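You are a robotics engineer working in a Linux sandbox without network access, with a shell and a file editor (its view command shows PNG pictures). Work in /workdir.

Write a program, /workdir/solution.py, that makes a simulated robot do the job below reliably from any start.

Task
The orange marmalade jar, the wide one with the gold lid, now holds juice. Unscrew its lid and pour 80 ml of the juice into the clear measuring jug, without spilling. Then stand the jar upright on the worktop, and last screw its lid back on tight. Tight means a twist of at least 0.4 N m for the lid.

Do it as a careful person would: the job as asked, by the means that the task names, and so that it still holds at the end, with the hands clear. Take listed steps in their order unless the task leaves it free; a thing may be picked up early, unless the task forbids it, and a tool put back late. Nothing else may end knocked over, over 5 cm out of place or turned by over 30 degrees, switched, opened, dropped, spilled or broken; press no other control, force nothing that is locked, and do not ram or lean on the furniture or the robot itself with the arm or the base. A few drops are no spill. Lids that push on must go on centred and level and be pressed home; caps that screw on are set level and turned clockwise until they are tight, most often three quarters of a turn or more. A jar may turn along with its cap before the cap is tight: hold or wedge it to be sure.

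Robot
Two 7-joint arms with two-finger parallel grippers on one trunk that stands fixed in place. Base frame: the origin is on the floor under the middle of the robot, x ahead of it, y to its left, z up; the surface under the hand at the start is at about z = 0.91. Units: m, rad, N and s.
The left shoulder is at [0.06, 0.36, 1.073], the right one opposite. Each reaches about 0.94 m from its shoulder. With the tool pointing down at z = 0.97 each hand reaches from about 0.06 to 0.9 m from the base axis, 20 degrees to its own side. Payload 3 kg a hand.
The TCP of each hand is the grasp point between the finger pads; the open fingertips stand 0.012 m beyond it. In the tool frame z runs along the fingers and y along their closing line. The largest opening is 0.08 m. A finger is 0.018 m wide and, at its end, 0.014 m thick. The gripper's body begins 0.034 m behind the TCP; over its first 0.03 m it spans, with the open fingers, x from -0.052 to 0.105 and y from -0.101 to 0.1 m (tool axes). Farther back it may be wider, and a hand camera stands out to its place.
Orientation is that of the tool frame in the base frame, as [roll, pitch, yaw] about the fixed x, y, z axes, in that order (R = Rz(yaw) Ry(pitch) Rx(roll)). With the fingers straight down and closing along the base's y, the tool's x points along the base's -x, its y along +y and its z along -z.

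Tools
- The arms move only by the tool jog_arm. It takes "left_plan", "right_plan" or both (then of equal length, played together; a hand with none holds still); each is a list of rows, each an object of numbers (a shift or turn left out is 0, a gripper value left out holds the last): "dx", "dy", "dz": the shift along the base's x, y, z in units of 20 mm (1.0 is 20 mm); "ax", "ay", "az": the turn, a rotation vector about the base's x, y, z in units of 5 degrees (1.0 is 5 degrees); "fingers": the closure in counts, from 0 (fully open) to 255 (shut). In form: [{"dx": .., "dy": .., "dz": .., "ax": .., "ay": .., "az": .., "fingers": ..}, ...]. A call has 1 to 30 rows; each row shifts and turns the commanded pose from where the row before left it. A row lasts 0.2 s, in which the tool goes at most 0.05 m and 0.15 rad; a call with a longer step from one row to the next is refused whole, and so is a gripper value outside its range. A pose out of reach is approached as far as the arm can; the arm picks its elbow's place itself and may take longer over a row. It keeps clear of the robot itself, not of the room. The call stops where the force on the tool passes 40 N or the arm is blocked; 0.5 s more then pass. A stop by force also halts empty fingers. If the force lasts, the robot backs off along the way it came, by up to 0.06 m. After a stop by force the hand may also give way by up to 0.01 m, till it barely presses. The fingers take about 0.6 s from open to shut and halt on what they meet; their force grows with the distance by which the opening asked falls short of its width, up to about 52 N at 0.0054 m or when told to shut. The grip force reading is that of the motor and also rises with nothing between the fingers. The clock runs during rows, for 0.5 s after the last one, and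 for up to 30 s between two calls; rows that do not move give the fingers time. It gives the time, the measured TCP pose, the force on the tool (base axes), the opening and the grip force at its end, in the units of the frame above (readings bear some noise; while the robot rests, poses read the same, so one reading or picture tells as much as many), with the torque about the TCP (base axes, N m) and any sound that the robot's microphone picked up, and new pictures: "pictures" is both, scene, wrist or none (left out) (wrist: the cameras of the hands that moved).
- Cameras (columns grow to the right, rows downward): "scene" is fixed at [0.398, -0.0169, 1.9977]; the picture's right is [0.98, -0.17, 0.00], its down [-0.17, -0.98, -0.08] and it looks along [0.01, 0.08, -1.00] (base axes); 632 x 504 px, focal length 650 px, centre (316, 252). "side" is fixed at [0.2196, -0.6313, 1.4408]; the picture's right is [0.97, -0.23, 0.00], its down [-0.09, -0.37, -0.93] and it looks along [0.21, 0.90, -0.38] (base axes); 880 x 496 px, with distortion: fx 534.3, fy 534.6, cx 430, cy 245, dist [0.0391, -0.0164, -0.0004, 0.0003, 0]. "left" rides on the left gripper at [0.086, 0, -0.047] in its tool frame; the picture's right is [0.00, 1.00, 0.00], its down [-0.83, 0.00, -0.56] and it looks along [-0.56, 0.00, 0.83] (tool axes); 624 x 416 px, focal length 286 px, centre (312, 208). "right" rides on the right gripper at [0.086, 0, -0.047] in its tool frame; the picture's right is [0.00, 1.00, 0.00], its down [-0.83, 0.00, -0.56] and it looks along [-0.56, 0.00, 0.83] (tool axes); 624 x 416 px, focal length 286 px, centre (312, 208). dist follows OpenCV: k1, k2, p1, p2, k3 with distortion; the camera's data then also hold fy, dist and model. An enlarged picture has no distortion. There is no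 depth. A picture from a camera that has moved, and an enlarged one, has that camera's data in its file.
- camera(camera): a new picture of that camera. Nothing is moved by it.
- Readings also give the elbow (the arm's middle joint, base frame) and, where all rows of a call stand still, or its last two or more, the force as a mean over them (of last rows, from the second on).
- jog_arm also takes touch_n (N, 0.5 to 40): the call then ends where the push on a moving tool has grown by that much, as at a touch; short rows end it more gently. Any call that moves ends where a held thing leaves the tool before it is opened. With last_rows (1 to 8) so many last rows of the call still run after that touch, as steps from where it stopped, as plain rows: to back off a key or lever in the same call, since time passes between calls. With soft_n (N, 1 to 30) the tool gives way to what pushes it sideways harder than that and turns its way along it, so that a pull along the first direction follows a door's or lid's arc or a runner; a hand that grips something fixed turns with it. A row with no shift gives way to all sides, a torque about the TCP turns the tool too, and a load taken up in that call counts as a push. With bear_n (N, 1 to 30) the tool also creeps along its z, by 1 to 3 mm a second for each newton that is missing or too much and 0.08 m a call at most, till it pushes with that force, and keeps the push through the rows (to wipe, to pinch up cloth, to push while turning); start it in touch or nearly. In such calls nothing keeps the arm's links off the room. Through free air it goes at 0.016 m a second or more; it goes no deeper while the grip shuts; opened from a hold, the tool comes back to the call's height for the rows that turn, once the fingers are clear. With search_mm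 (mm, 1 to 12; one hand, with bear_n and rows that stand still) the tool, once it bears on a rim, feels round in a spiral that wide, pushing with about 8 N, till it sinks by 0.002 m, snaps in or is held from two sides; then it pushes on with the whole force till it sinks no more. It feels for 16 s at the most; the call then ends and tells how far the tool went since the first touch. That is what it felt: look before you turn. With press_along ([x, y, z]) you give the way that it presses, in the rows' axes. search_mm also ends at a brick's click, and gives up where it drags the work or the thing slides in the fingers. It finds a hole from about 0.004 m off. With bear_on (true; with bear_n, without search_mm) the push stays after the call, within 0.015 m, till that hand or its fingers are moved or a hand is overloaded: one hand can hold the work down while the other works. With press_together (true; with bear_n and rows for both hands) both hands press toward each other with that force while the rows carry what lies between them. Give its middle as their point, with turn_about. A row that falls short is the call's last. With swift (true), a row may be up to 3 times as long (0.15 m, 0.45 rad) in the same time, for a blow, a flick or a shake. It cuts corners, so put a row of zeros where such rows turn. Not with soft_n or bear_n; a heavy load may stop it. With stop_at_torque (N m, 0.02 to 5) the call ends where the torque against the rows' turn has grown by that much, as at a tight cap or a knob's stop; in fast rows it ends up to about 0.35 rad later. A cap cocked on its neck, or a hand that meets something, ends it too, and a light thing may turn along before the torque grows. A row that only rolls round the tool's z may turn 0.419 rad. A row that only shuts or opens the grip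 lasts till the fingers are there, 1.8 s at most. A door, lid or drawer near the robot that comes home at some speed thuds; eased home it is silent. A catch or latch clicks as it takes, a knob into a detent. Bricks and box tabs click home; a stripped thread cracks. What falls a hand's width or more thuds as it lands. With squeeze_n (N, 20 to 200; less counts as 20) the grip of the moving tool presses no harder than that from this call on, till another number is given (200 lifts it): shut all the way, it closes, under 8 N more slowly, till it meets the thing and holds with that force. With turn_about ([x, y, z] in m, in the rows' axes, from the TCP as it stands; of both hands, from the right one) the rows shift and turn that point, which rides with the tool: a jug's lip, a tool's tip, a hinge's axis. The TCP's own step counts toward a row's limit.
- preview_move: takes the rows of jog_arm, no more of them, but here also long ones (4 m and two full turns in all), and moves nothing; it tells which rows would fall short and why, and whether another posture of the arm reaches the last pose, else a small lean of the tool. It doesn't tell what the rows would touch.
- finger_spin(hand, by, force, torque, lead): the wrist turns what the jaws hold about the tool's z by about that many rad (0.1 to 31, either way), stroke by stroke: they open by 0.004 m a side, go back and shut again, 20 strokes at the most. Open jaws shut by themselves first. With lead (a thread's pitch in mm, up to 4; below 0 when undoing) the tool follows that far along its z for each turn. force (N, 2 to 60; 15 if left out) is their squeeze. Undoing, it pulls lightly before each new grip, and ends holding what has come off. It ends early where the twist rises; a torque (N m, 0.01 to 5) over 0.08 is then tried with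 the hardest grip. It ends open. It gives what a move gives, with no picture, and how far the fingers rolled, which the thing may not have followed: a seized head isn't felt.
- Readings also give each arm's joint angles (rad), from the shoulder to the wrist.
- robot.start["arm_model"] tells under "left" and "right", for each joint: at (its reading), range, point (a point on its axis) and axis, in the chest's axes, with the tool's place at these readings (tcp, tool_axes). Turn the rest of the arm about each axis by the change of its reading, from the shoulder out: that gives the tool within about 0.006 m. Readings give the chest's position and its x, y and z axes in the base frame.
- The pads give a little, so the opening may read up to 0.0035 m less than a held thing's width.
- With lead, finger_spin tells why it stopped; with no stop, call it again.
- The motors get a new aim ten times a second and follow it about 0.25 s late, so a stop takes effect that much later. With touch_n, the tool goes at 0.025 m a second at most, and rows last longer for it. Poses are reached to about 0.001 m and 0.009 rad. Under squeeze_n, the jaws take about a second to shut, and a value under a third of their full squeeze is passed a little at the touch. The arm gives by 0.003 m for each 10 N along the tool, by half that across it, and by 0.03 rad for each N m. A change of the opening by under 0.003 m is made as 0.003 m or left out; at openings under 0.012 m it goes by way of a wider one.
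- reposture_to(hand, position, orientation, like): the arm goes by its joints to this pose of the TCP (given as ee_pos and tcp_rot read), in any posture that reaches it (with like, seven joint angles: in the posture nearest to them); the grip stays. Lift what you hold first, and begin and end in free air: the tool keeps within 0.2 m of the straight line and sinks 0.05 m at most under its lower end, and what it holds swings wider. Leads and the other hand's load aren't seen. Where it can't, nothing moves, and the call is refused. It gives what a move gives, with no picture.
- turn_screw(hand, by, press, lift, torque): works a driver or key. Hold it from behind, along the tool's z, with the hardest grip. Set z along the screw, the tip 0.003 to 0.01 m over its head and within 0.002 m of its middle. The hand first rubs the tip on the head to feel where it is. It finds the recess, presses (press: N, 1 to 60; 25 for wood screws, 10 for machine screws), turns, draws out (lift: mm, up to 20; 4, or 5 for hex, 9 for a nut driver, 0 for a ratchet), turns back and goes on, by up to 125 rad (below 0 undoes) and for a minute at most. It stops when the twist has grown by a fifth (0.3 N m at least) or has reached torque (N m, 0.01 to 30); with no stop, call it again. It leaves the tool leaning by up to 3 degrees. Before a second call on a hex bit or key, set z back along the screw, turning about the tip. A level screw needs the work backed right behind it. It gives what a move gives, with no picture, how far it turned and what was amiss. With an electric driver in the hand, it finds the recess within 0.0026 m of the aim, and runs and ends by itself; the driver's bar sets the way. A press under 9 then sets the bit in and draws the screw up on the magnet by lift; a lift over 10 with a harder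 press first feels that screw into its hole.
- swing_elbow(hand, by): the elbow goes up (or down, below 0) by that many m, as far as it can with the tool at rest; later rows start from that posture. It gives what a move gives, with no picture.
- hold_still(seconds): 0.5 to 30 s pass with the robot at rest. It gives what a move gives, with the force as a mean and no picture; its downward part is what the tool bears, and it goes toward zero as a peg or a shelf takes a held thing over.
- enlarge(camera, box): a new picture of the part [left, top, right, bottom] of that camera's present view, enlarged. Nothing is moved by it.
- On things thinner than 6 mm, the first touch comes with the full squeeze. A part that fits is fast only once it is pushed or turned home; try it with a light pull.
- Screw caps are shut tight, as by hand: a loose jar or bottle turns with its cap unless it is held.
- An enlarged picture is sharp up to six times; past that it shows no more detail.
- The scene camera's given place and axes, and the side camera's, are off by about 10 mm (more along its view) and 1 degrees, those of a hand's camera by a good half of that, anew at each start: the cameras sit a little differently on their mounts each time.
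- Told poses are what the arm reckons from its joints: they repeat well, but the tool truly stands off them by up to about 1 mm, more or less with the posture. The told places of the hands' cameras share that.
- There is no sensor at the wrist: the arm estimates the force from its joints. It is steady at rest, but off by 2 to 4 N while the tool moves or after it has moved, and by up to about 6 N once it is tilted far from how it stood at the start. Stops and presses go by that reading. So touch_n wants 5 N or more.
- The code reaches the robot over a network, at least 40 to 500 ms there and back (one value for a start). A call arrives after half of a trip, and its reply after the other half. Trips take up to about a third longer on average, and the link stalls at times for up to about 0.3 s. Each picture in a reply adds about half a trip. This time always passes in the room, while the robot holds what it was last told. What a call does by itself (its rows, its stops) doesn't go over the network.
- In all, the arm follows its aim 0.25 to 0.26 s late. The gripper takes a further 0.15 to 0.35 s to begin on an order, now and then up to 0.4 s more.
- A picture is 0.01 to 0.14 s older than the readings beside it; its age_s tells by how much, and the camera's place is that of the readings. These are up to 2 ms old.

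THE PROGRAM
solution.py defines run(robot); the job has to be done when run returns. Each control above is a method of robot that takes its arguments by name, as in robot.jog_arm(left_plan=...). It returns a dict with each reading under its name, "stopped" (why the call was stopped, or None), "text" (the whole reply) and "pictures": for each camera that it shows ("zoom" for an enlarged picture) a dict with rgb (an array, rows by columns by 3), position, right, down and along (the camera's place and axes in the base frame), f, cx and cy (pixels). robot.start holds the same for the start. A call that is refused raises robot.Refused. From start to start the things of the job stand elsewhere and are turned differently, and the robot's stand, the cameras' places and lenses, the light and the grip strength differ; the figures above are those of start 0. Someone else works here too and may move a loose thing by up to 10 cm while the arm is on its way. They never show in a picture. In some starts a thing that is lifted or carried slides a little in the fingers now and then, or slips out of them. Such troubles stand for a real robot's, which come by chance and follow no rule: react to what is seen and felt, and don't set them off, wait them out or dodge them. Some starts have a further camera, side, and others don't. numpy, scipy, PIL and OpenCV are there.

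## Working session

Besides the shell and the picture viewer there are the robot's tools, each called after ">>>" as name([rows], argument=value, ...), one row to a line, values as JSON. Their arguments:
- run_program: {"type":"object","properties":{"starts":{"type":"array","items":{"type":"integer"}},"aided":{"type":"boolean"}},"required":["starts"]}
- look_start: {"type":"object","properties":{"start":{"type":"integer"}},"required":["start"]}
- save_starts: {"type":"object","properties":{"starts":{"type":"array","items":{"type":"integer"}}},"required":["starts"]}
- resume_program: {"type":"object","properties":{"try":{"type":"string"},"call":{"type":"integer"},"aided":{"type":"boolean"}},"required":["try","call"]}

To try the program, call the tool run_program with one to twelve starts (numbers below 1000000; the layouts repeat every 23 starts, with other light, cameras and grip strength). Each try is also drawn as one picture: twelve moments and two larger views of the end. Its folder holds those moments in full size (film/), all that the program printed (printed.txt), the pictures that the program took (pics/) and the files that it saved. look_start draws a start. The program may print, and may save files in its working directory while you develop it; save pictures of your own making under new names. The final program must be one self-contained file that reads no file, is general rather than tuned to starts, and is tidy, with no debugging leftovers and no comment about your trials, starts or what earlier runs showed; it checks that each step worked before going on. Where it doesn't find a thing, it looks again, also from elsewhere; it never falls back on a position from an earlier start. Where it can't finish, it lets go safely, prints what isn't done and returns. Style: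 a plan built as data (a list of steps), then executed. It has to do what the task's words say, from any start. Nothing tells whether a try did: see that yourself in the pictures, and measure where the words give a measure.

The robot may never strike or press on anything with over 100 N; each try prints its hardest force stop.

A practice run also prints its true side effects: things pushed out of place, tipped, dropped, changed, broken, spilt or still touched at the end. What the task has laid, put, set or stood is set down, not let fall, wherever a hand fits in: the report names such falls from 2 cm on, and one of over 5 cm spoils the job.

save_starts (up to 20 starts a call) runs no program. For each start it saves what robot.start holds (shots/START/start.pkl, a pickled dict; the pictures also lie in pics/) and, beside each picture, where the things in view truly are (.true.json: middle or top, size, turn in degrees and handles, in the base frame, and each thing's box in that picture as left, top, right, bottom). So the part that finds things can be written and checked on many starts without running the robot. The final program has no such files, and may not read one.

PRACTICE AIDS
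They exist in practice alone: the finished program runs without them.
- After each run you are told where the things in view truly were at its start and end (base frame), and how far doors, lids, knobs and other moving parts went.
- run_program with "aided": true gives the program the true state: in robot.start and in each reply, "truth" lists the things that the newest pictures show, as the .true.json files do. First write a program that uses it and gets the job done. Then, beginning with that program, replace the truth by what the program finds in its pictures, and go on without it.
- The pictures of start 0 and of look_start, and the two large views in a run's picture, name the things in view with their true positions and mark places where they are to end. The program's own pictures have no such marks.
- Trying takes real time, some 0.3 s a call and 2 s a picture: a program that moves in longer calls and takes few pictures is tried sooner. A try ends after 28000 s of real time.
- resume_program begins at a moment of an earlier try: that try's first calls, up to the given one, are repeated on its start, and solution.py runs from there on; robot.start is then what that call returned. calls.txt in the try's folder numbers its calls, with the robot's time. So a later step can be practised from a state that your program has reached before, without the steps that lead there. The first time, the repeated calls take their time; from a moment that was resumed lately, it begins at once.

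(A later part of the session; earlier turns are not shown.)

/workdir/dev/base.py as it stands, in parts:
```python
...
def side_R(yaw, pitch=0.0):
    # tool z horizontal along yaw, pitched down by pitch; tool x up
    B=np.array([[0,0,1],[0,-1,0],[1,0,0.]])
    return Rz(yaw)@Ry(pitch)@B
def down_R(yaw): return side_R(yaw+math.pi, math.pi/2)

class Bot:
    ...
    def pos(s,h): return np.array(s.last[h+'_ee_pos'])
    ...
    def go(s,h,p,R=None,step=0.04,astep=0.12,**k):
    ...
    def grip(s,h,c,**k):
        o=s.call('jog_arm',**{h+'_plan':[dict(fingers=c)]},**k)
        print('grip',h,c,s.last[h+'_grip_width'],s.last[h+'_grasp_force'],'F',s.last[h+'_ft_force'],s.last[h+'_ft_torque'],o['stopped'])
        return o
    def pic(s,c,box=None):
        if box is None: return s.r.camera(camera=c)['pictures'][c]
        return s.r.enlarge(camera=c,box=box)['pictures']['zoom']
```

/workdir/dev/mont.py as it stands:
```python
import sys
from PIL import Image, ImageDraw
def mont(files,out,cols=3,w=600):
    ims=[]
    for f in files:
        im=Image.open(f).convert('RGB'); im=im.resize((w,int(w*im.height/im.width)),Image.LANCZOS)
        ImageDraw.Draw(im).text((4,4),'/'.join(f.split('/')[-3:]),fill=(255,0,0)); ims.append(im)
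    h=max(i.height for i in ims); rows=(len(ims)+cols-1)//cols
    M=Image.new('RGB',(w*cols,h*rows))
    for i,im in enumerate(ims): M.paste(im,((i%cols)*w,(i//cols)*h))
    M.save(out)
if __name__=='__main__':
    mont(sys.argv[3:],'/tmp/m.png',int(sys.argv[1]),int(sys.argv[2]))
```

```bash
cd /workdir/runs/007_start0; head -48 printed.txt | cut -c1-170; tail -22 calls.txt | tr '\n' ';'; python3 /workdir/dev/mont.py 3 600 $(ls pics/*left.png pics/*right.png | grep -v 000_)
```

```text
go right [ 0.45 -0.3   1.3 ] err 0.0007 0.002 stop None q [ 0.255 -0.469 -0.075  1.955 -0.03   1.655  0.185] F [-0.7, -1.0, -1.2] [0.09, 0.05, 0.08]
[[ 1.40608191  0.06673585  0.05072914  2.14164016 -1.53766442  1.62134494
  -0.93221281]] [ True]
[ 1.368  0.068  0.089  2.14  -1.536  1.625 -0.935]
go left [ 0.3293 -0.1316  0.998 ] err 0.0005 0.003 stop None q [ 1.351  0.375  0.108  2.157 -1.552  1.632 -0.607] F [-2.2, -2.5, 0.7] [-0.04, 0.04, 0.02]
go left [ 0.3391 -0.1298  0.968 ] err 0.0008 0.005 stop None q [ 1.339  0.44   0.099  2.142 -1.569  1.621 -0.56 ] F [-3.2, -2.4, 0.4] [-0.15, -0.04, 0.05]
go left [ 0.4081 -0.1177  0.968 ] err 0.0009 0.003 stop None q [ 1.253  0.45   0.037  2.124 -1.669  1.525 -0.565] F [-4.5, -2.4, -0.4] [-0.06, -0.17, 0.09]
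go left [ 0.4081 -0.1177  0.968 ] err 0.0009 0.002 stop None q [ 1.255  0.449  0.038  2.126 -1.667  1.527 -0.565] F [-3.2, -2.9, -0.5] [-0.09, -0.17, 0.14]
grip left 255 0.0705 52.5 F [-3.2, -3.1, -0.6] [-0.1, -0.17, 0.14] None
   held {'name': 'orange marmalade jar', 'centre': [0.412, -0.117, 0.961], 'yaw': -28.0, 'tilt': 0, 'foot_top_z': [0.91, 1.013]}
   held {'name': 'lid', 'centre': [0.412, -0.117, 1.009], 'yaw': -28.0, 'tilt': 0, 'foot_top_z': [1.002, 1.016]}
go right [ 0.412 -0.117  1.136] err 0.0010 0.005 stop None q [ 0.267 -0.426  0.295  2.321  0.127  1.237  1.023] F [-0.5, -0.7, 0.1] [0.05, -0.06, 0.16]
go right [ 0.412 -0.117  1.046] err 0.0008 0.006 stop None q [ 0.267 -0.351  0.321  2.494  0.134  0.981  1.021] F [0.6, -1.0, 1.7] [0.09, 0.04, -0.03]
go right [ 0.412 -0.117  1.016] err 0.0005 0.005 stop None q [ 0.264 -0.307  0.337  2.536  0.124  0.901  1.033] F [0.1, -1.0, 1.0] [0.25, 0.03, -0.11]
go right [ 0.412 -0.117  1.016] err 0.0005 0.005 stop None q [ 0.264 -0.307  0.337  2.538  0.124  0.901  1.033] F [0.1, -1.0, 0.9] [0.27, 0.03, -0.11]
grip right 255 0.0595 51.4 F [-0.4, -0.8, 0.5] [0.29, 0.04, 0.04] None
0 0 None [ 0.4116 -0.1172  1.0157] 158.6 [-1.0, 0.3, 1.1] [0.17, 0.0, -0.71] [0.07, -0.17, 0.82] 0.0595
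0 1 None [ 0.4118 -0.1171  1.0157] 169.1 [0.5, 0.1, 0.1] [0.07, 0.11, -0.18] [0.06, -0.19, 0.48] 0.0595
0 2 None [ 0.4117 -0.1171  1.0159] 179.7 [0.0, 0.7, 0.4] [0.13, 0.06, 0.05] [0.04, -0.18, 0.21] 0.0595
0 3 None [ 0.4117 -0.1172  1.016 ] -170.2 [0.5, -0.5, 0.9] [0.09, 0.09, 0.06] [0.05, -0.19, 0.19] 0.0595
0 4 None [ 0.4117 -0.1172  1.0161] -160.4 [0.8, -1.1, 0.0] [0.1, 0.17, 0.02] [0.04, -0.18, 0.18] 0.0595
0 5 None [ 0.412  -0.1173  1.0161] -150.4 [-0.4, -0.3, 0.0] [0.0, -0.02, -0.05] [0.05, -0.18, 0.19] 0.0595
0 6 None [ 0.412  -0.1173  1.0162] -140.2 [-0.8, -0.6, 1.6] [0.0, 0.05, -0.03] [0.05, -0.18, 0.2] 0.0595
0 7 None [ 0.412  -0.1174  1.0163] -130.5 [-0.2, -1.9, 3.1] [0.13, 0.07, 0.0] [0.03, -0.18, 0.19] 0.0595
pull [ 0.4119 -0.1175  1.017 ] [0.5, -0.7, -4.4] [-2.9, -3.2, 0.3] 0.0595
   0 {'name': 'orange marmalade jar', 'centre': [0.412, -0.117, 0.962], 'yaw': -28.0, 'tilt': 0, 'foot_top_z': [0.91, 1.013]}
   0 {'name': 'lid', 'centre': [0.412, -0.117, 1.011], 'yaw': 52.0, 'tilt': 0, 'foot_top_z': [1.004, 1.018]}
grip right 20 0.0736 0.1 F [0.0, -1.0, 0.1] [0.08, 0.01, -0.04] None
go right [ 0.412  -0.117   1.0163] err 0.0005 0.009 stop None q [ 0.257 -0.309  0.342  2.536  0.136  0.902  1.033] F [-1.0, -1.5, 0.9] [0.08, -0.31, -0.03]
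grip right 255 0.0595 51.5 F [-0.5, -1.2, 0.8] [0.08, -0.18, -0.01] None
1 0 None [ 0.4121 -0.1169  1.0172] -170.3 [0.3, -1.2, 1.2] [0.1, 0.03, 0.08] [0.07, -0.11, 0.14] 0.0595
1 1 None [ 0.412  -0.117   1.0178] -130.5 [-1.0, -0.9, 4.0] [0.42, 0.2, -0.01] [-0.29, -0.23, 0.22] 0.0595
pull [ 0.4117 -0.117   1.0181] [0.8, -0.8, -4.9] [-2.8, -2.8, 1.2] 0.0595
   1 {'name': 'orange marmalade jar', 'centre': [0.412, -0.117, 0.962], 'yaw': -28.0, 'tilt': 1, 'foot_top_z': [0.91, 1.014]}
   1 {'name': 'lid', 'centre': [0.412, -0.116, 1.012], 'yaw': 131.0, 'tilt': 1, 'foot_top_z': [1.004, 1.019]}
grip right 20 0.0736 0.1 F [0.4, -0.9, 0.2] [0.02, -0.03, -0.03] None
go right [ 0.412  -0.117   1.0178] err 0.0009 0.008 stop None q [ 0.286 -0.311  0.314  2.536  0.124  0.901  1.04 ] F [-0.3, -1.0, 0.1] [0.13, 0.03, 0.05]
grip right 255 0.0598 52.4 F [-0.4, -1.2, 0.1] [0.1, -0.02, 0.06] None
2 0 None [ 0.4121 -0.1168  1.019 ] -170.4 [-0.5, 0.3, 1.4] [-0.07, 0.03, 0.01] [-0.14, -0.03, 0.15] 0.0598
2 1 None [ 0.4122 -0.117   1.0191] -130.6 [0.1, -0.4, 2.5] [-0.04, 0.21, -0.05] [-0.13, -0.04, 0.15] 0.0598
pull [ 0.412  -0.1172  1.0194] [1.2, 0.0, -4.7] [-1.7, -2.5, 0.6] 0.0598
   2 {'name': 'orange marmalade jar', 'centre': [0.412, -0.117, 0.962], 'yaw': -28.0, 'tilt': 0, 'foot_top_z': [0.91, 1.013]}
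   2 {'name': 'lid', 'centre': [0.412, -0.117, 1.013], 'yaw': -149.0, 'tilt': 0, 'foot_top_z': [1.005, 1.02]}
grip right 20 0.0738 0.0 F [0.3, -0.2, -0.7] [0.18, 0.15, -0.06] None
go right [ 0.412  -0.117   1.0191] err 0.0006 0.009 stop None q [ 0.272 -0.311  0.326  2.531  0.124  0.909  1.042] F [1.9, -1.7, 0.8] [0.18, 0.27, 0.11]
grip right 255 0.0601 51.8 F [1.8, -1.6, 1.2] [0.17, 0.26, 0.06] None
3 0 None [ 0.4126 -0.1171  1.0194] -170.3 [0.3, -0.3, 0.4] [0.08, 0.1, 0.03] [-0.14, -0.05, 0.14] 0.0601
3 1 None [ 0.4125 -0.1169  1.0195] -130.1 [-0.3, -2.6, 0.0] [0.14, -0.02, 0.11] [-0.15, -0.05, 0.11] 0.0601
51 71.7 s camera;52 73.0 s jog_arm;53 74.3 s jog_arm;54 77.4 s jog_arm;55 79.1 s jog_arm;56 81.4 s jog_arm;57 83.6 s jog_arm;58 84.9 s jog_arm;59 85.0 s camera;60 86.3 s jog_arm;61 87.5 s jog_arm;62 90.5 s jog_arm;63 92.2 s jog_arm;64 94.4 s jog_arm;65 96.6 s jog_arm;66 97.9 s jog_arm;67 98.0 s camera;68 99.3 s jog_arm;69 101.3 s jog_arm;70 101.5 s camera;71 101.7 s camera;72 101.9 s camera;
```

View /tmp/m.png

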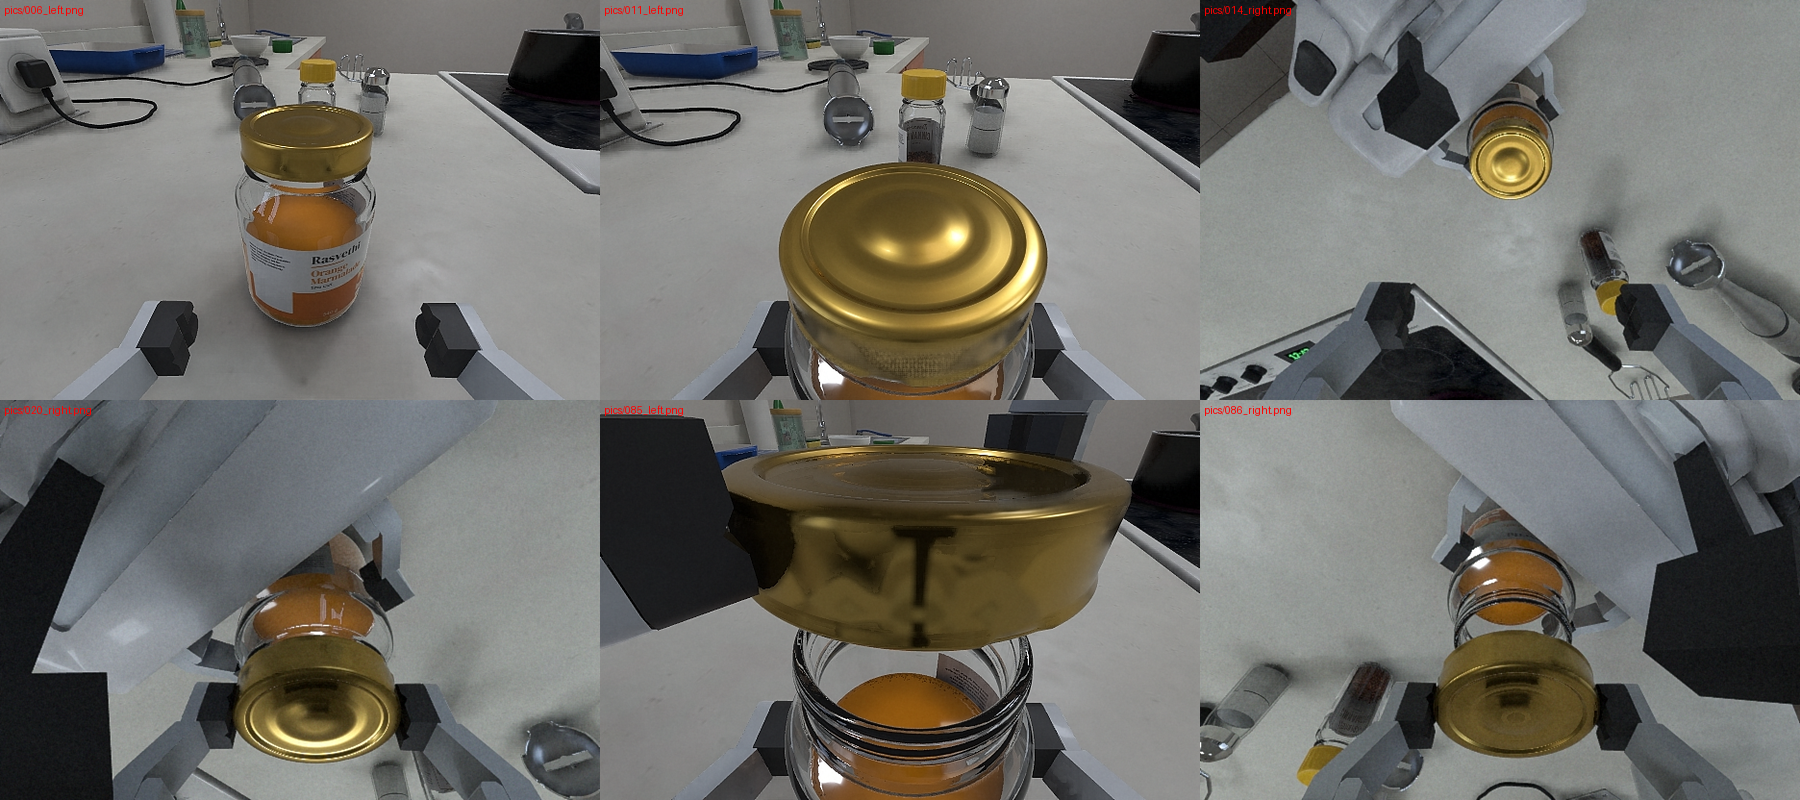

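```bash
cd /workdir/dev; cat > e4.py <<'E'
def look_R(along, down_hint):
    a=np.array(along,float); a/=np.linalg.norm(a)
    d=np.array(down_hint,float); d-=a*(d@a); d/=np.linalg.norm(d)
    r=np.cross(d,a)
    C=Rot.from_matrix(np.array([[0,1,0],[-0.827,0,-0.562],[-0.562,0,0.827]]).T).as_matrix()
    return np.array([r,d,a]).T@C.T
def run(robot):
    b=Bot(robot)
    print(robot.start.keys())
    b.go('right',b.pos('right')+[0,0,0.12])
    b.go('right',[0.45,-0.33,1.25],down_R(0))
    b.pic('left'); b.pic('left',[190,200,434,416])
    b.go('left',b.pos('left')+[0,0,0.17],step=0.015)
    b.pic('left')
    U=np.array([0.439,0.301,0.91])-0.0*np.array([-.707,.707,0])
    U[:2]=[0.439+0.019*0.707,0.301-0.019*0.707]
    yaw=math.radians(70); d=side_R(yaw)[:,2]
    lip=np.array([0.045,0,0.032])
    def pose(th,back,h):
        R=side_R(yaw,math.radians(th)); return U+[0,0,0.145+h]-back*d-R@lip,R
    p,R=pose(0,0.10,0.13); b.go('left',p,R,step=0.015,astep=0.05); b.pic('left')
    p,R=pose(30,0.03,0.10); b.go('left',p,R,step=0.01,astep=0.04); b.pic('left')
    for th,h in ((45,0.06),(55,0.045),(60,0.04),(65,0.035),(70,0.03),(75,0.03),(80,0.03)):
        p,R=pose(th,0.02,h); b.go('left',p,R,step=0.005,astep=0.015)
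        o=robot.camera(camera='left')
        o2=robot.hold_still(seconds=3)
        o=robot.camera(camera='left')
        print(th,o2['left_ft_force'],o2['left_ft_torque'],[t for t in o['truth'] if 'jar' in t['name'] or 'jug' in t['name']], o2['text'][-200:] if th==80 else '')
    b.pic('side')
    p,R=pose(45,0.02,0.06); b.go('left',p,R,step=0.01,astep=0.05)
    p,R=pose(0,0.10,0.13); b.go('left',p,R,step=0.01,astep=0.05); b.pic('left')
    b.pic('side',[370,220,490,330])
E
cat base.py kin.py e4.py > ../solution.py
```

```text
(no output)
```

>>> resume_program(try="runs/007_start0", call=72, aided=true)

```text
start 0: the program ran to its end; ended at 171 s after 43 calls; force stops 0; side effects: jam jar is still touched; jam jar/cap is still touched; picture: runs/008_start0/film.png
truly, at the start (base frame, m): orange marmalade jar middle [0.412, -0.117, 0.961], turned -28.0 degrees; measuring jug middle [0.439, 0.301, 0.982], turned 135.0 degrees; main worktop top [0.74, 0.236, 0.91], turned 90.0 degrees; lid middle [0.412, -0.117, 1.009], turned -28.0 degrees; blender plug middle [0.63, 0.297, 0.978], turned 0.0 degrees; lid middle [0.615, -0.098, 1.004], turned 110.0 degrees
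truly, at the end (base frame, m): orange marmalade jar middle [0.41, 0.169, 1.133], turned 31.0 degrees; measuring jug middle [0.439, 0.301, 0.982], turned 135.0 degrees; main worktop top [0.74, 0.236, 0.91], turned 90.0 degrees; lid middle [0.45, -0.33, 1.242], turned 41.0 degrees; blender plug middle [0.63, 0.297, 0.978], turned 0.0 degrees; lid middle [0.615, -0.098, 1.004], turned 110.0 degrees; blender rotor middle [0.693, 0.004, 0.942], turned to 0.0 degrees (shut 0.0, open 360.0); spice jar middle [0.615, -0.098, 0.96], turned 110.0 degrees; front right burner knob middle [0.617, -0.465, 0.926], turned to 230.0 degrees (shut 0.0, open 245.0); salt shaker middle [0.7, -0.168, 0.954], turned 90.0 degrees; back right burner knob middle [0.617, -0.565, 0.926], turned to 0.0 degrees (shut 0.0, open 245.0)
truly, parts that move: front right burner knob turns from 0 (shut) to 245 (open) degrees: 230 at the start, 230 to 230 on the way, 230 at the end; blender rotor turns from 0 (shut) to 360 (open) degrees: 0 at the start, 0 to 0 on the way, 0 at the end; back right burner knob turns from 0 (shut) to 245 (open) degrees: 0 at the start, 0 to 0 on the way, 0 at the end
}] 
go left [0.4274 0.2188 1.0997] err 0.0009 0.007 stop None q [ 1.079 -0.532 -0.485  2.459 -0.595  1.33  -1.058] F [-0.2, -1.1, -3.8] [0.1, -0.06, 0.19]
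70 [-0.2, -1.0, -3.8] [0.11, -0.04, 0.2] [{'name': 'orange marmalade jar', 'centre': [0.425, 0.215, 1.093], 'size': [0.072, 0.072, 0.103], 'yaw': 4.0, 'tilt': 69, 'foot_top_z': [1.027, 1.158]}, {'name': 'measuring jug', 'centre': [0.439, 0.301, 0.982], 'size': [0.173, 0.12, 0.145], 'yaw': 135.0, 'tilt': 0, 'foot_top_z': [0.91, 1.055], 'handles': [[0.382, 0.358, 0.99]]}, {'name': 'spice jar', 'centre': [0.615, -0.098, 0.96], 'size': [0.043, 0.043, 0.1], 'yaw': 110.0, 'tilt': 0, 'foot_top_z': [0.91, 1.01]}] 
go left [0.4279 0.2201 1.1043] err 0.0008 0.003 stop None q [ 1.084 -0.562 -0.525  2.45  -0.538  1.309 -1.112] F [0.3, -0.7, -4.0] [-0.04, -0.16, 0.19]
75 [0.2, -0.6, -3.8] [-0.05, -0.17, 0.18] [{'name': 'orange marmalade jar', 'centre': [0.427, 0.215, 1.099], 'size': [0.072, 0.072, 0.103], 'yaw': -2.0, 'tilt': 75, 'foot_top_z': [1.036, 1.161]}, {'name': 'measuring jug', 'centre': [0.439, 0.301, 0.982], 'size': [0.173, 0.12, 0.145], 'yaw': 135.0, 'tilt': 0, 'foot_top_z': [0.91, 1.055], 'handles': [[0.382, 0.358, 0.99]]}, {'name': 'spice jar', 'centre': [0.615, -0.098, 0.96], 'size': [0.043, 0.043, 0.1], 'yaw': 110.0, 'tilt': 0, 'foot_top_z': [0.91, 1.01]}] 
go left [0.4285 0.2219 1.1087] err 0.0005 0.003 stop None q [ 1.084 -0.59  -0.557  2.449 -0.487  1.295 -1.147] F [-0.6, -0.6, -2.1] [0.0, -0.24, 0.07]
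80 [-0.7, -0.5, -1.8] [0.03, -0.21, 0.07] [{'name': 'orange marmalade jar', 'centre': [0.427, 0.217, 1.103], 'size': [0.072, 0.072, 0.103], 'yaw': -7.0, 'tilt': 80, 'foot_top_z': [1.044, 1.162]}, {'name': 'measuring jug', 'centre': [0.439, 0.301, 0.982], 'size': [0.173, 0.12, 0.145], 'yaw': 135.0, 'tilt': 0, 'foot_top_z': [0.91, 1.055], 'handles': [[0.382, 0.358, 0.99]]}, {'name': 'spice jar', 'centre': [0.615, -0.098, 0.96], 'size': [0.043, 0.043, 0.1], 'yaw': 110.0, 'tilt': 0, 'foot_top_z': [0.91, 1.01]}] t angles: [0.15, -0.517, -0.054, 2.124, -0.026, 1.534, 0.105]
right_elbow: [-0.023, -0.377, 1.388]
chest position: [0.0001, -0.0, 1.073]
chest axes: [[1.0, 0.0, 0.0], [0.0, 1.0, 0.0], [0.0, 0.0, 1.0]]
go left [0.427  0.2176 1.1058] err 0.0006 0.004 stop None q [ 1.072 -0.379 -0.325  2.414 -0.808  1.536 -0.906] F [-0.3, 1.2, -3.3] [-0.15, -0.02, 0.14]
go left [0.4073 0.1635 1.14  ] err 0.0010 0.006 stop None q [ 1.129  0.003 -0.098  2.267 -1.087  2.072 -0.75 ] F [-2.1, 0.7, -5.1] [0.15, 0.0, -0.21]
```

```bash
cd /workdir/runs/008_start0; ls pics/*.png | tr '\n' ' '; python3 /workdir/dev/mont.py 4 480 $(ls pics/*.png | tail -22 | sed -n '1,5p;7p;9p;11p;12,22p' | head -16)
```

```text
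pics/088_side.png pics/092_left.png pics/093_zoom.png pics/096_left.png pics/098_left.png pics/101_left.png pics/103_left.png pics/106_left.png pics/108_left.png pics/111_left.png pics/113_left.png pics/115_left.png pics/118_left.png pics/120_left.png pics/122_left.png pics/125_left.png pics/127_left.png pics/129_left.png pics/132_left.png pics/134_left.png pics/135_side.png pics/139_left.png pics/140_zoom.png 
```

View /tmp/m.png

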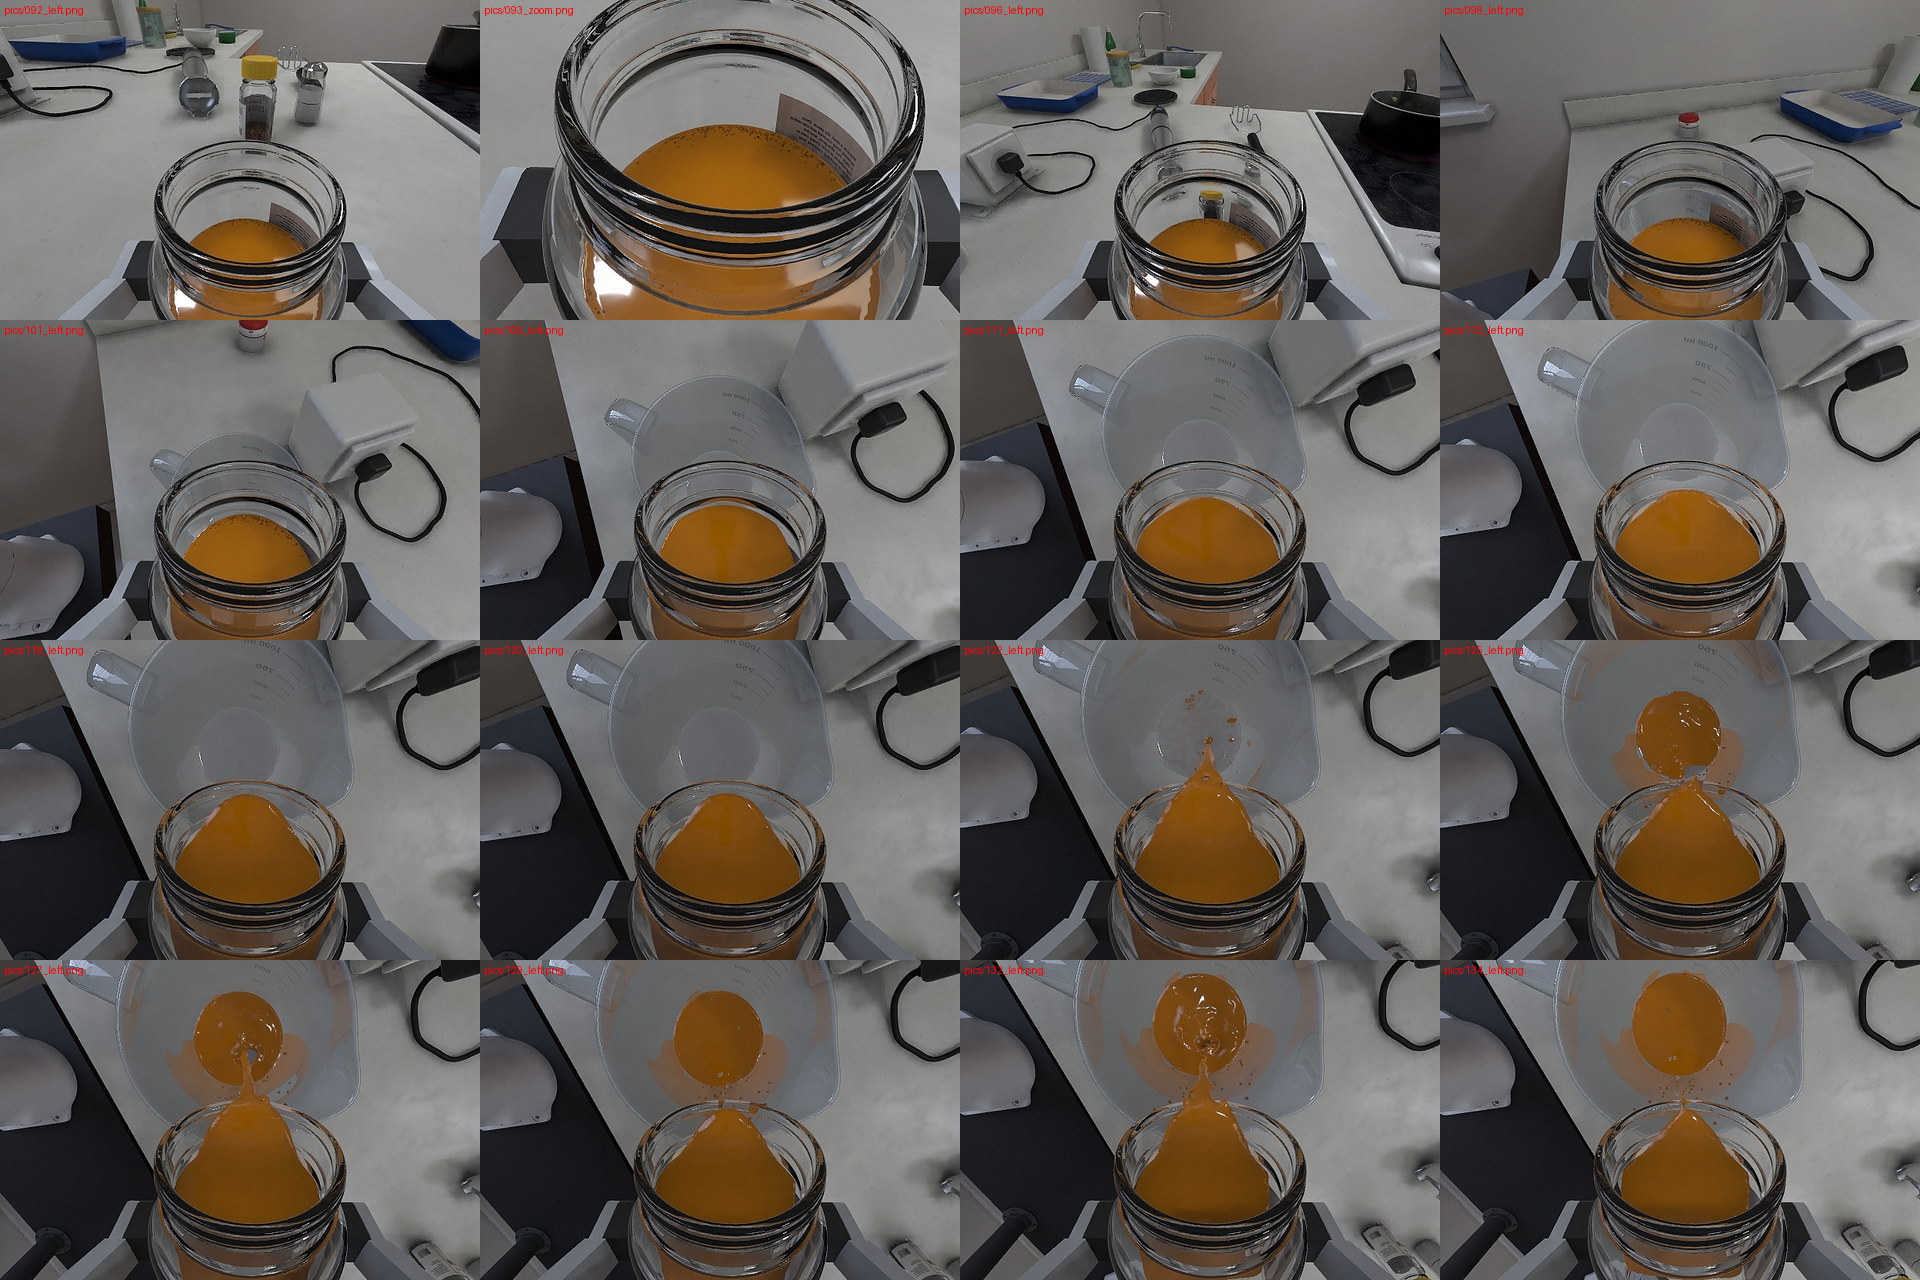

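```bash
cd /workdir/runs/008_start0; python3 /workdir/dev/mont.py 3 620 pics/135_side.png pics/139_left.png pics/140_zoom.png; tail -8 calls.txt | tr '\n' ';'
```

```text
108 159.3 s camera;109 163.0 s hold_still;110 163.2 s camera;111 163.4 s camera;112 166.7 s jog_arm;113 170.6 s jog_arm;114 170.7 s camera;115 170.9 s enlarge;
```

View /tmp/m.png

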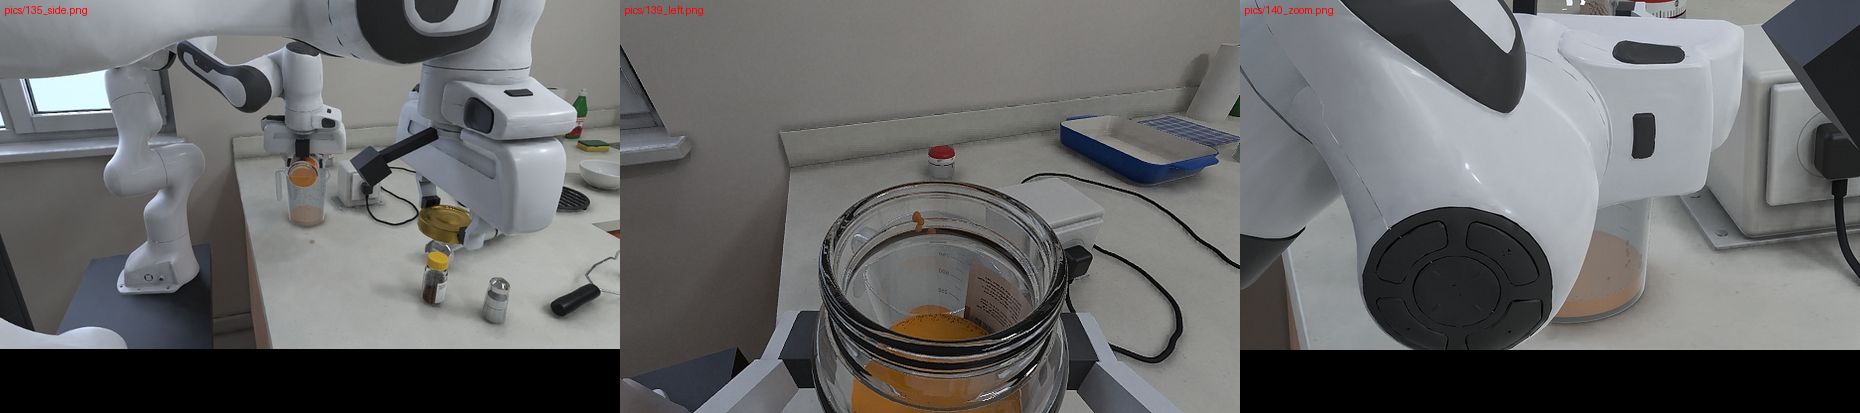

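```bash
cd /workdir/runs/008_start0; python3 -c "
from PIL import Image
a=Image.open('pics/135_side.png').crop((370,190,510,360)).resize((700,850),Image.LANCZOS)
b=Image.open('pics/132_left.png').crop((220,0,400,220)).resize((695,850),Image.LANCZOS)
M=Image.new('RGB',(1400,850)); M.paste(a,(0,0)); M.paste(b,(700,0)); M.save('/tmp/m.png')"
```

```text
(no output)
```

View /tmp/m.png

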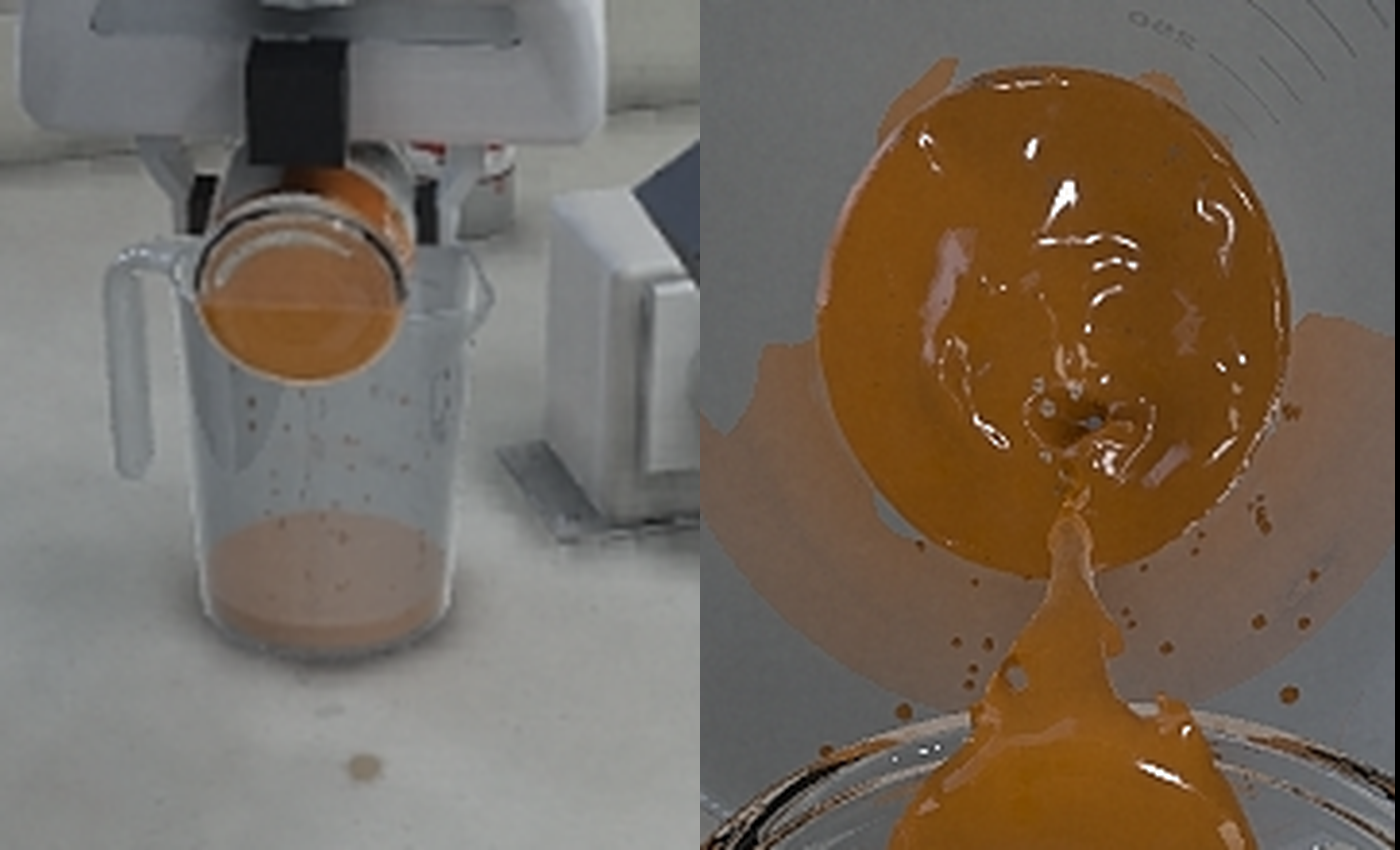

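```bash
cd /workdir; python3 -c "
from PIL import Image
M=Image.new('RGB',(1920,1120))
k=0
for s in (2,5,13,21):
  for h in ('left','right'):
    im=Image.open(f'shots/{s}/pics/000_{h}.png').convert('RGB').crop((72,276,552,416)).resize((960,280),Image.LANCZOS)
    M.paste(im,((k%2)*960,(k//2)*280)); k+=1
M.save('/tmp/m.png')
import pickle,numpy as np
from scipy.spatial.transform import Rotation as Rot
for s in range(0,40,4):
  st=pickle.load(open(f'shots/{s}/start.pkl','rb'))
  for h in ('left','right'):
    p=st['pictures'][h]; R=Rot.from_euler('xyz',st[h+'_tcp_rot']).as_matrix()
    print(s,h,np.round(R.T@(p['position']-st[h+'_ee_pos']),4),np.round(R.T@p['along'],3),p['f'],p['cx'],p['cy'],p['rgb'].shape,p.get('dist'),list(st['pictures']),st['pictures']['scene']['rgb'].shape,st['pictures']['scene'].get('dist')) if h=='left' else 0
print([s for s in range(40) if 'side' not in pickle.load(open(f'shots/{s}/start.pkl','rb'))['pictures']])
"
```

```text
0 left [ 0.0863 -0.0005 -0.0472] [-0.562  0.     0.827] 285.6 312.0 208.0 (416, 624, 3) None ['scene', 'right', 'left', 'side'] (504, 632, 3) None
4 left [ 0.0864  0.0001 -0.0475] [-0.562  0.003  0.827] 285.6 312.0 208.0 (416, 624, 3) None ['scene', 'right', 'left', 'side'] (504, 632, 3) None
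8 left [ 0.085  -0.0002 -0.0474] [-0.563  0.001  0.826] 285.6 312.0 208.0 (416, 624, 3) None ['scene', 'right', 'left', 'side'] (504, 632, 3) None
12 left [ 0.0866  0.0004 -0.0474] [-0.562 -0.001  0.827] 285.6 312.0 208.0 (416, 624, 3) None ['scene', 'right', 'left', 'side'] (504, 632, 3) None
16 left [ 0.0852  0.0004 -0.0474] [-0.564  0.001  0.826] 285.6 312.0 208.0 (416, 624, 3) None ['scene', 'right', 'left', 'side'] (504, 632, 3) None
20 left [ 0.0855 -0.0006 -0.0476] [-0.563  0.001  0.827] 285.6 312.0 208.0 (416, 624, 3) None ['scene', 'right', 'left', 'side'] (504, 632, 3) None
24 left [ 0.0862 -0.0006 -0.0476] [-0.563 -0.001  0.826] 285.6 312.0 208.0 (416, 624, 3) None ['scene', 'right', 'left', 'side'] (504, 632, 3) None
28 left [ 0.0851 -0.0003 -0.0477] [-0.561  0.001  0.828] 285.6 312.0 208.0 (416, 624, 3) None ['scene', 'right', 'left', 'side'] (504, 632, 3) None
32 left [ 0.0864 -0.0001 -0.0475] [-0.562  0.002  0.827] 285.6 312.0 208.0 (416, 624, 3) None ['scene', 'right', 'left', 'side'] (504, 632, 3) None
36 left [ 0.0863 -0.0002 -0.0476] [-0.563 -0.     0.827] 285.6 312.0 208.0 (416, 624, 3) None ['scene', 'right', 'left', 'side'] (504, 632, 3) None
[]
```

View /tmp/m.png

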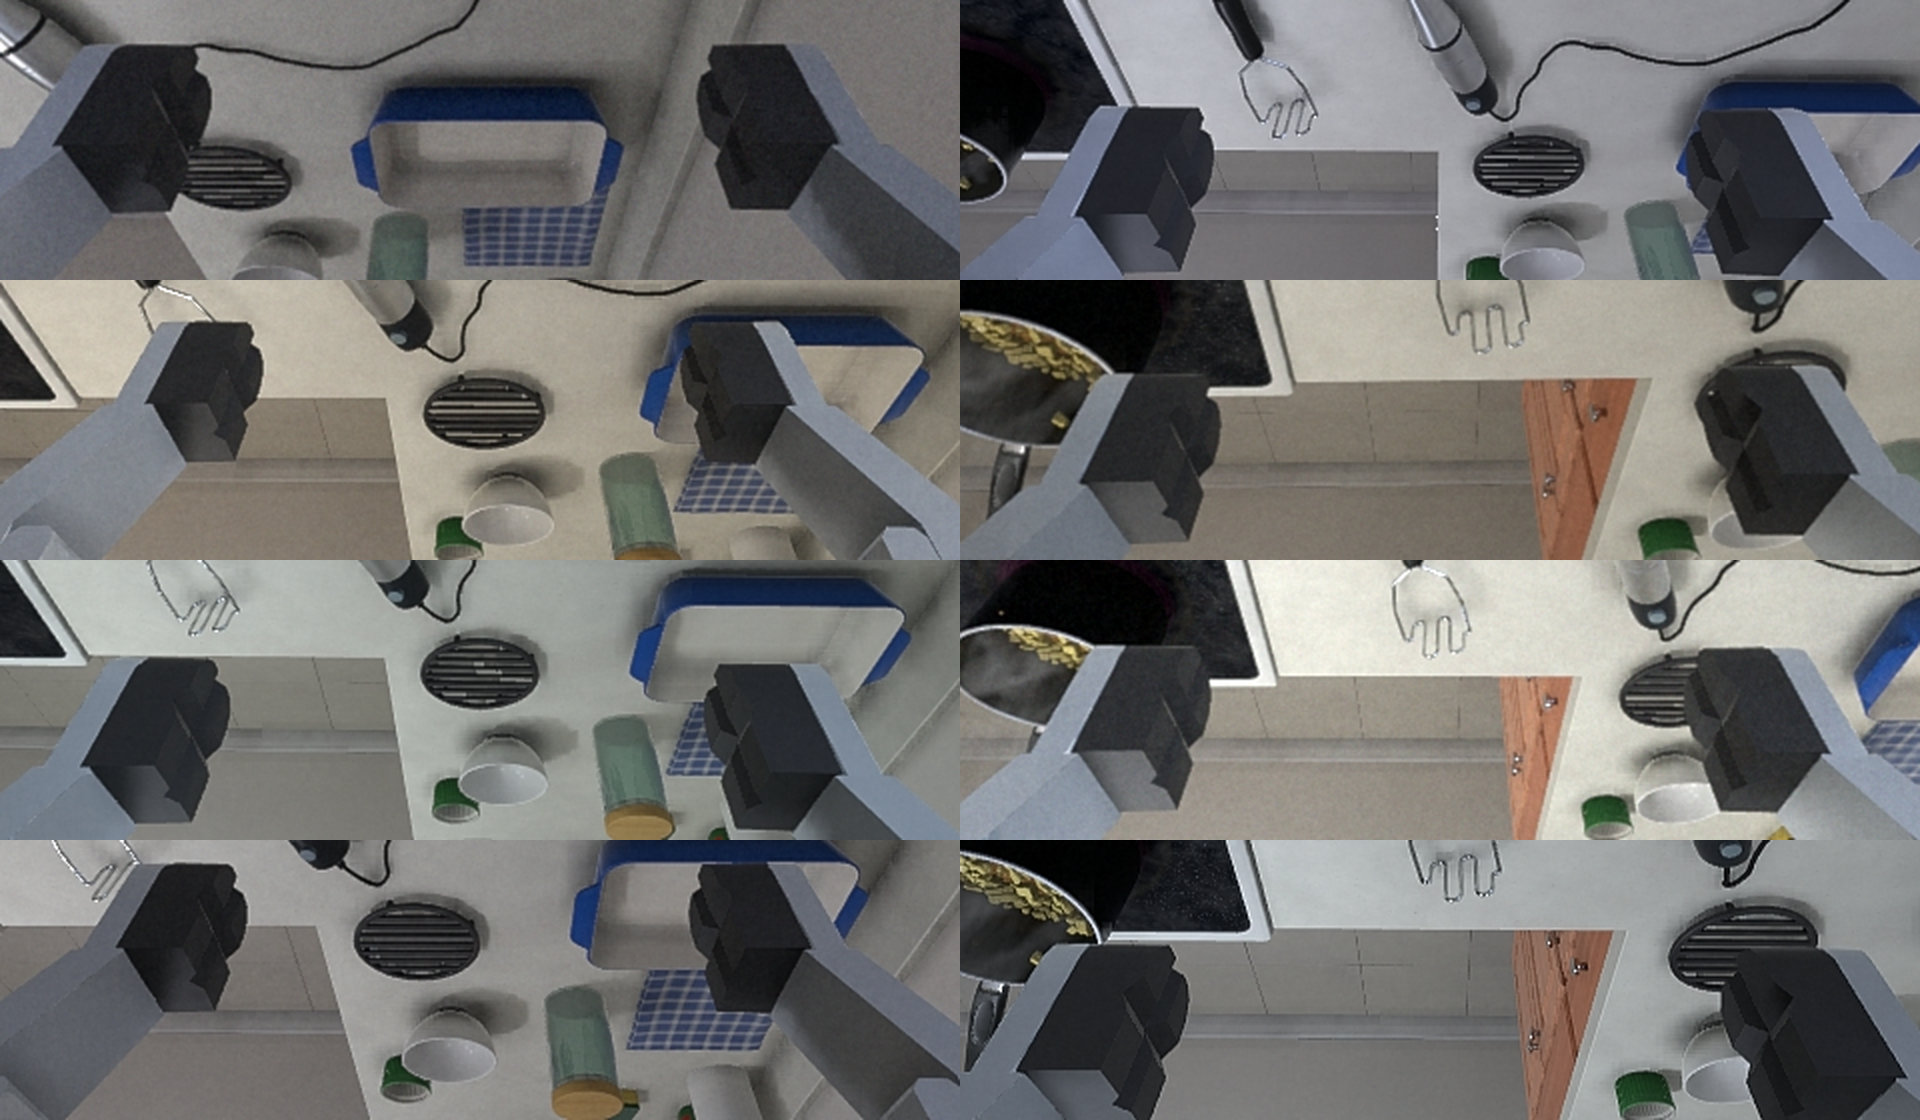

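```bash
cd /workdir/dev; cat >> base.py <<'E'
CAM=Rot.from_matrix(np.array([[0,1,0],[-0.827,0,-0.562],[-0.562,0,0.827]]).T).as_matrix()
def look_R(along, down_hint):
    a=np.array(along,float); a/=np.linalg.norm(a)
    d=np.array(down_hint,float); d-=a*(d@a); d/=np.linalg.norm(d)
    r=np.cross(d,a)
    return np.array([r,d,a]).T@CAM.T
E
cat > e5.py <<'E'
def run(robot):
    b=Bot(robot); out=[]
    def shot(tag,h,box=None):
        p=b.pic(h,box); out.append(dict(tag=tag,hand=h,pic=p,pos=b.pos(h),R=b.R(h),w=b.last[h+'_grip_width']))
    b.go('left',[0.35,0.45,1.35])
    C=np.array([0.58,-0.05,0.93])
    for yaw in (0,60,-60,-120):
        for tilt,dist in ((0,0.3),(-25,0.36)):
            R=side_R(math.radians(yaw)+math.pi,math.radians(90-tilt))
            c=C-dist*(R@CAM[:,2])
            b.go('right',c-R@[0.086,0,-0.047],R); shot('sfm','right')
    b.go('right',[0.42,-0.1,1.2],down_R(0))
    R=side_R(math.radians(60)+math.pi,math.radians(60))
    b.go('right',[0.42,-0.05,1.1],R)
    for c in (0,120,240):
        b.grip('right',c); shot('fing','right'); shot('fingz','right',[72,256,552,416])
        if c==0: shot('fingzz','right',[72,266,252,416]); shot('fingzz','right',[372,266,552,416])
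    b.grip('right',0)
    J=np.array([0.274,-0.198,0.97])
    for yaw,pitch,dist in ((180,70,0.2),(170,60,0.2),(150,45,0.22)):
        R=side_R(math.radians(yaw)+math.pi,math.radians(180-pitch))
        c=J-dist*(R@CAM[:,2])
        print(c, c-R@[0.086,0,-0.047])
    pickle.dump(out,open('cal13.pkl','wb'))
E
cat base.py kin.py e5.py > ../solution.py
```

```text
(no output)
```

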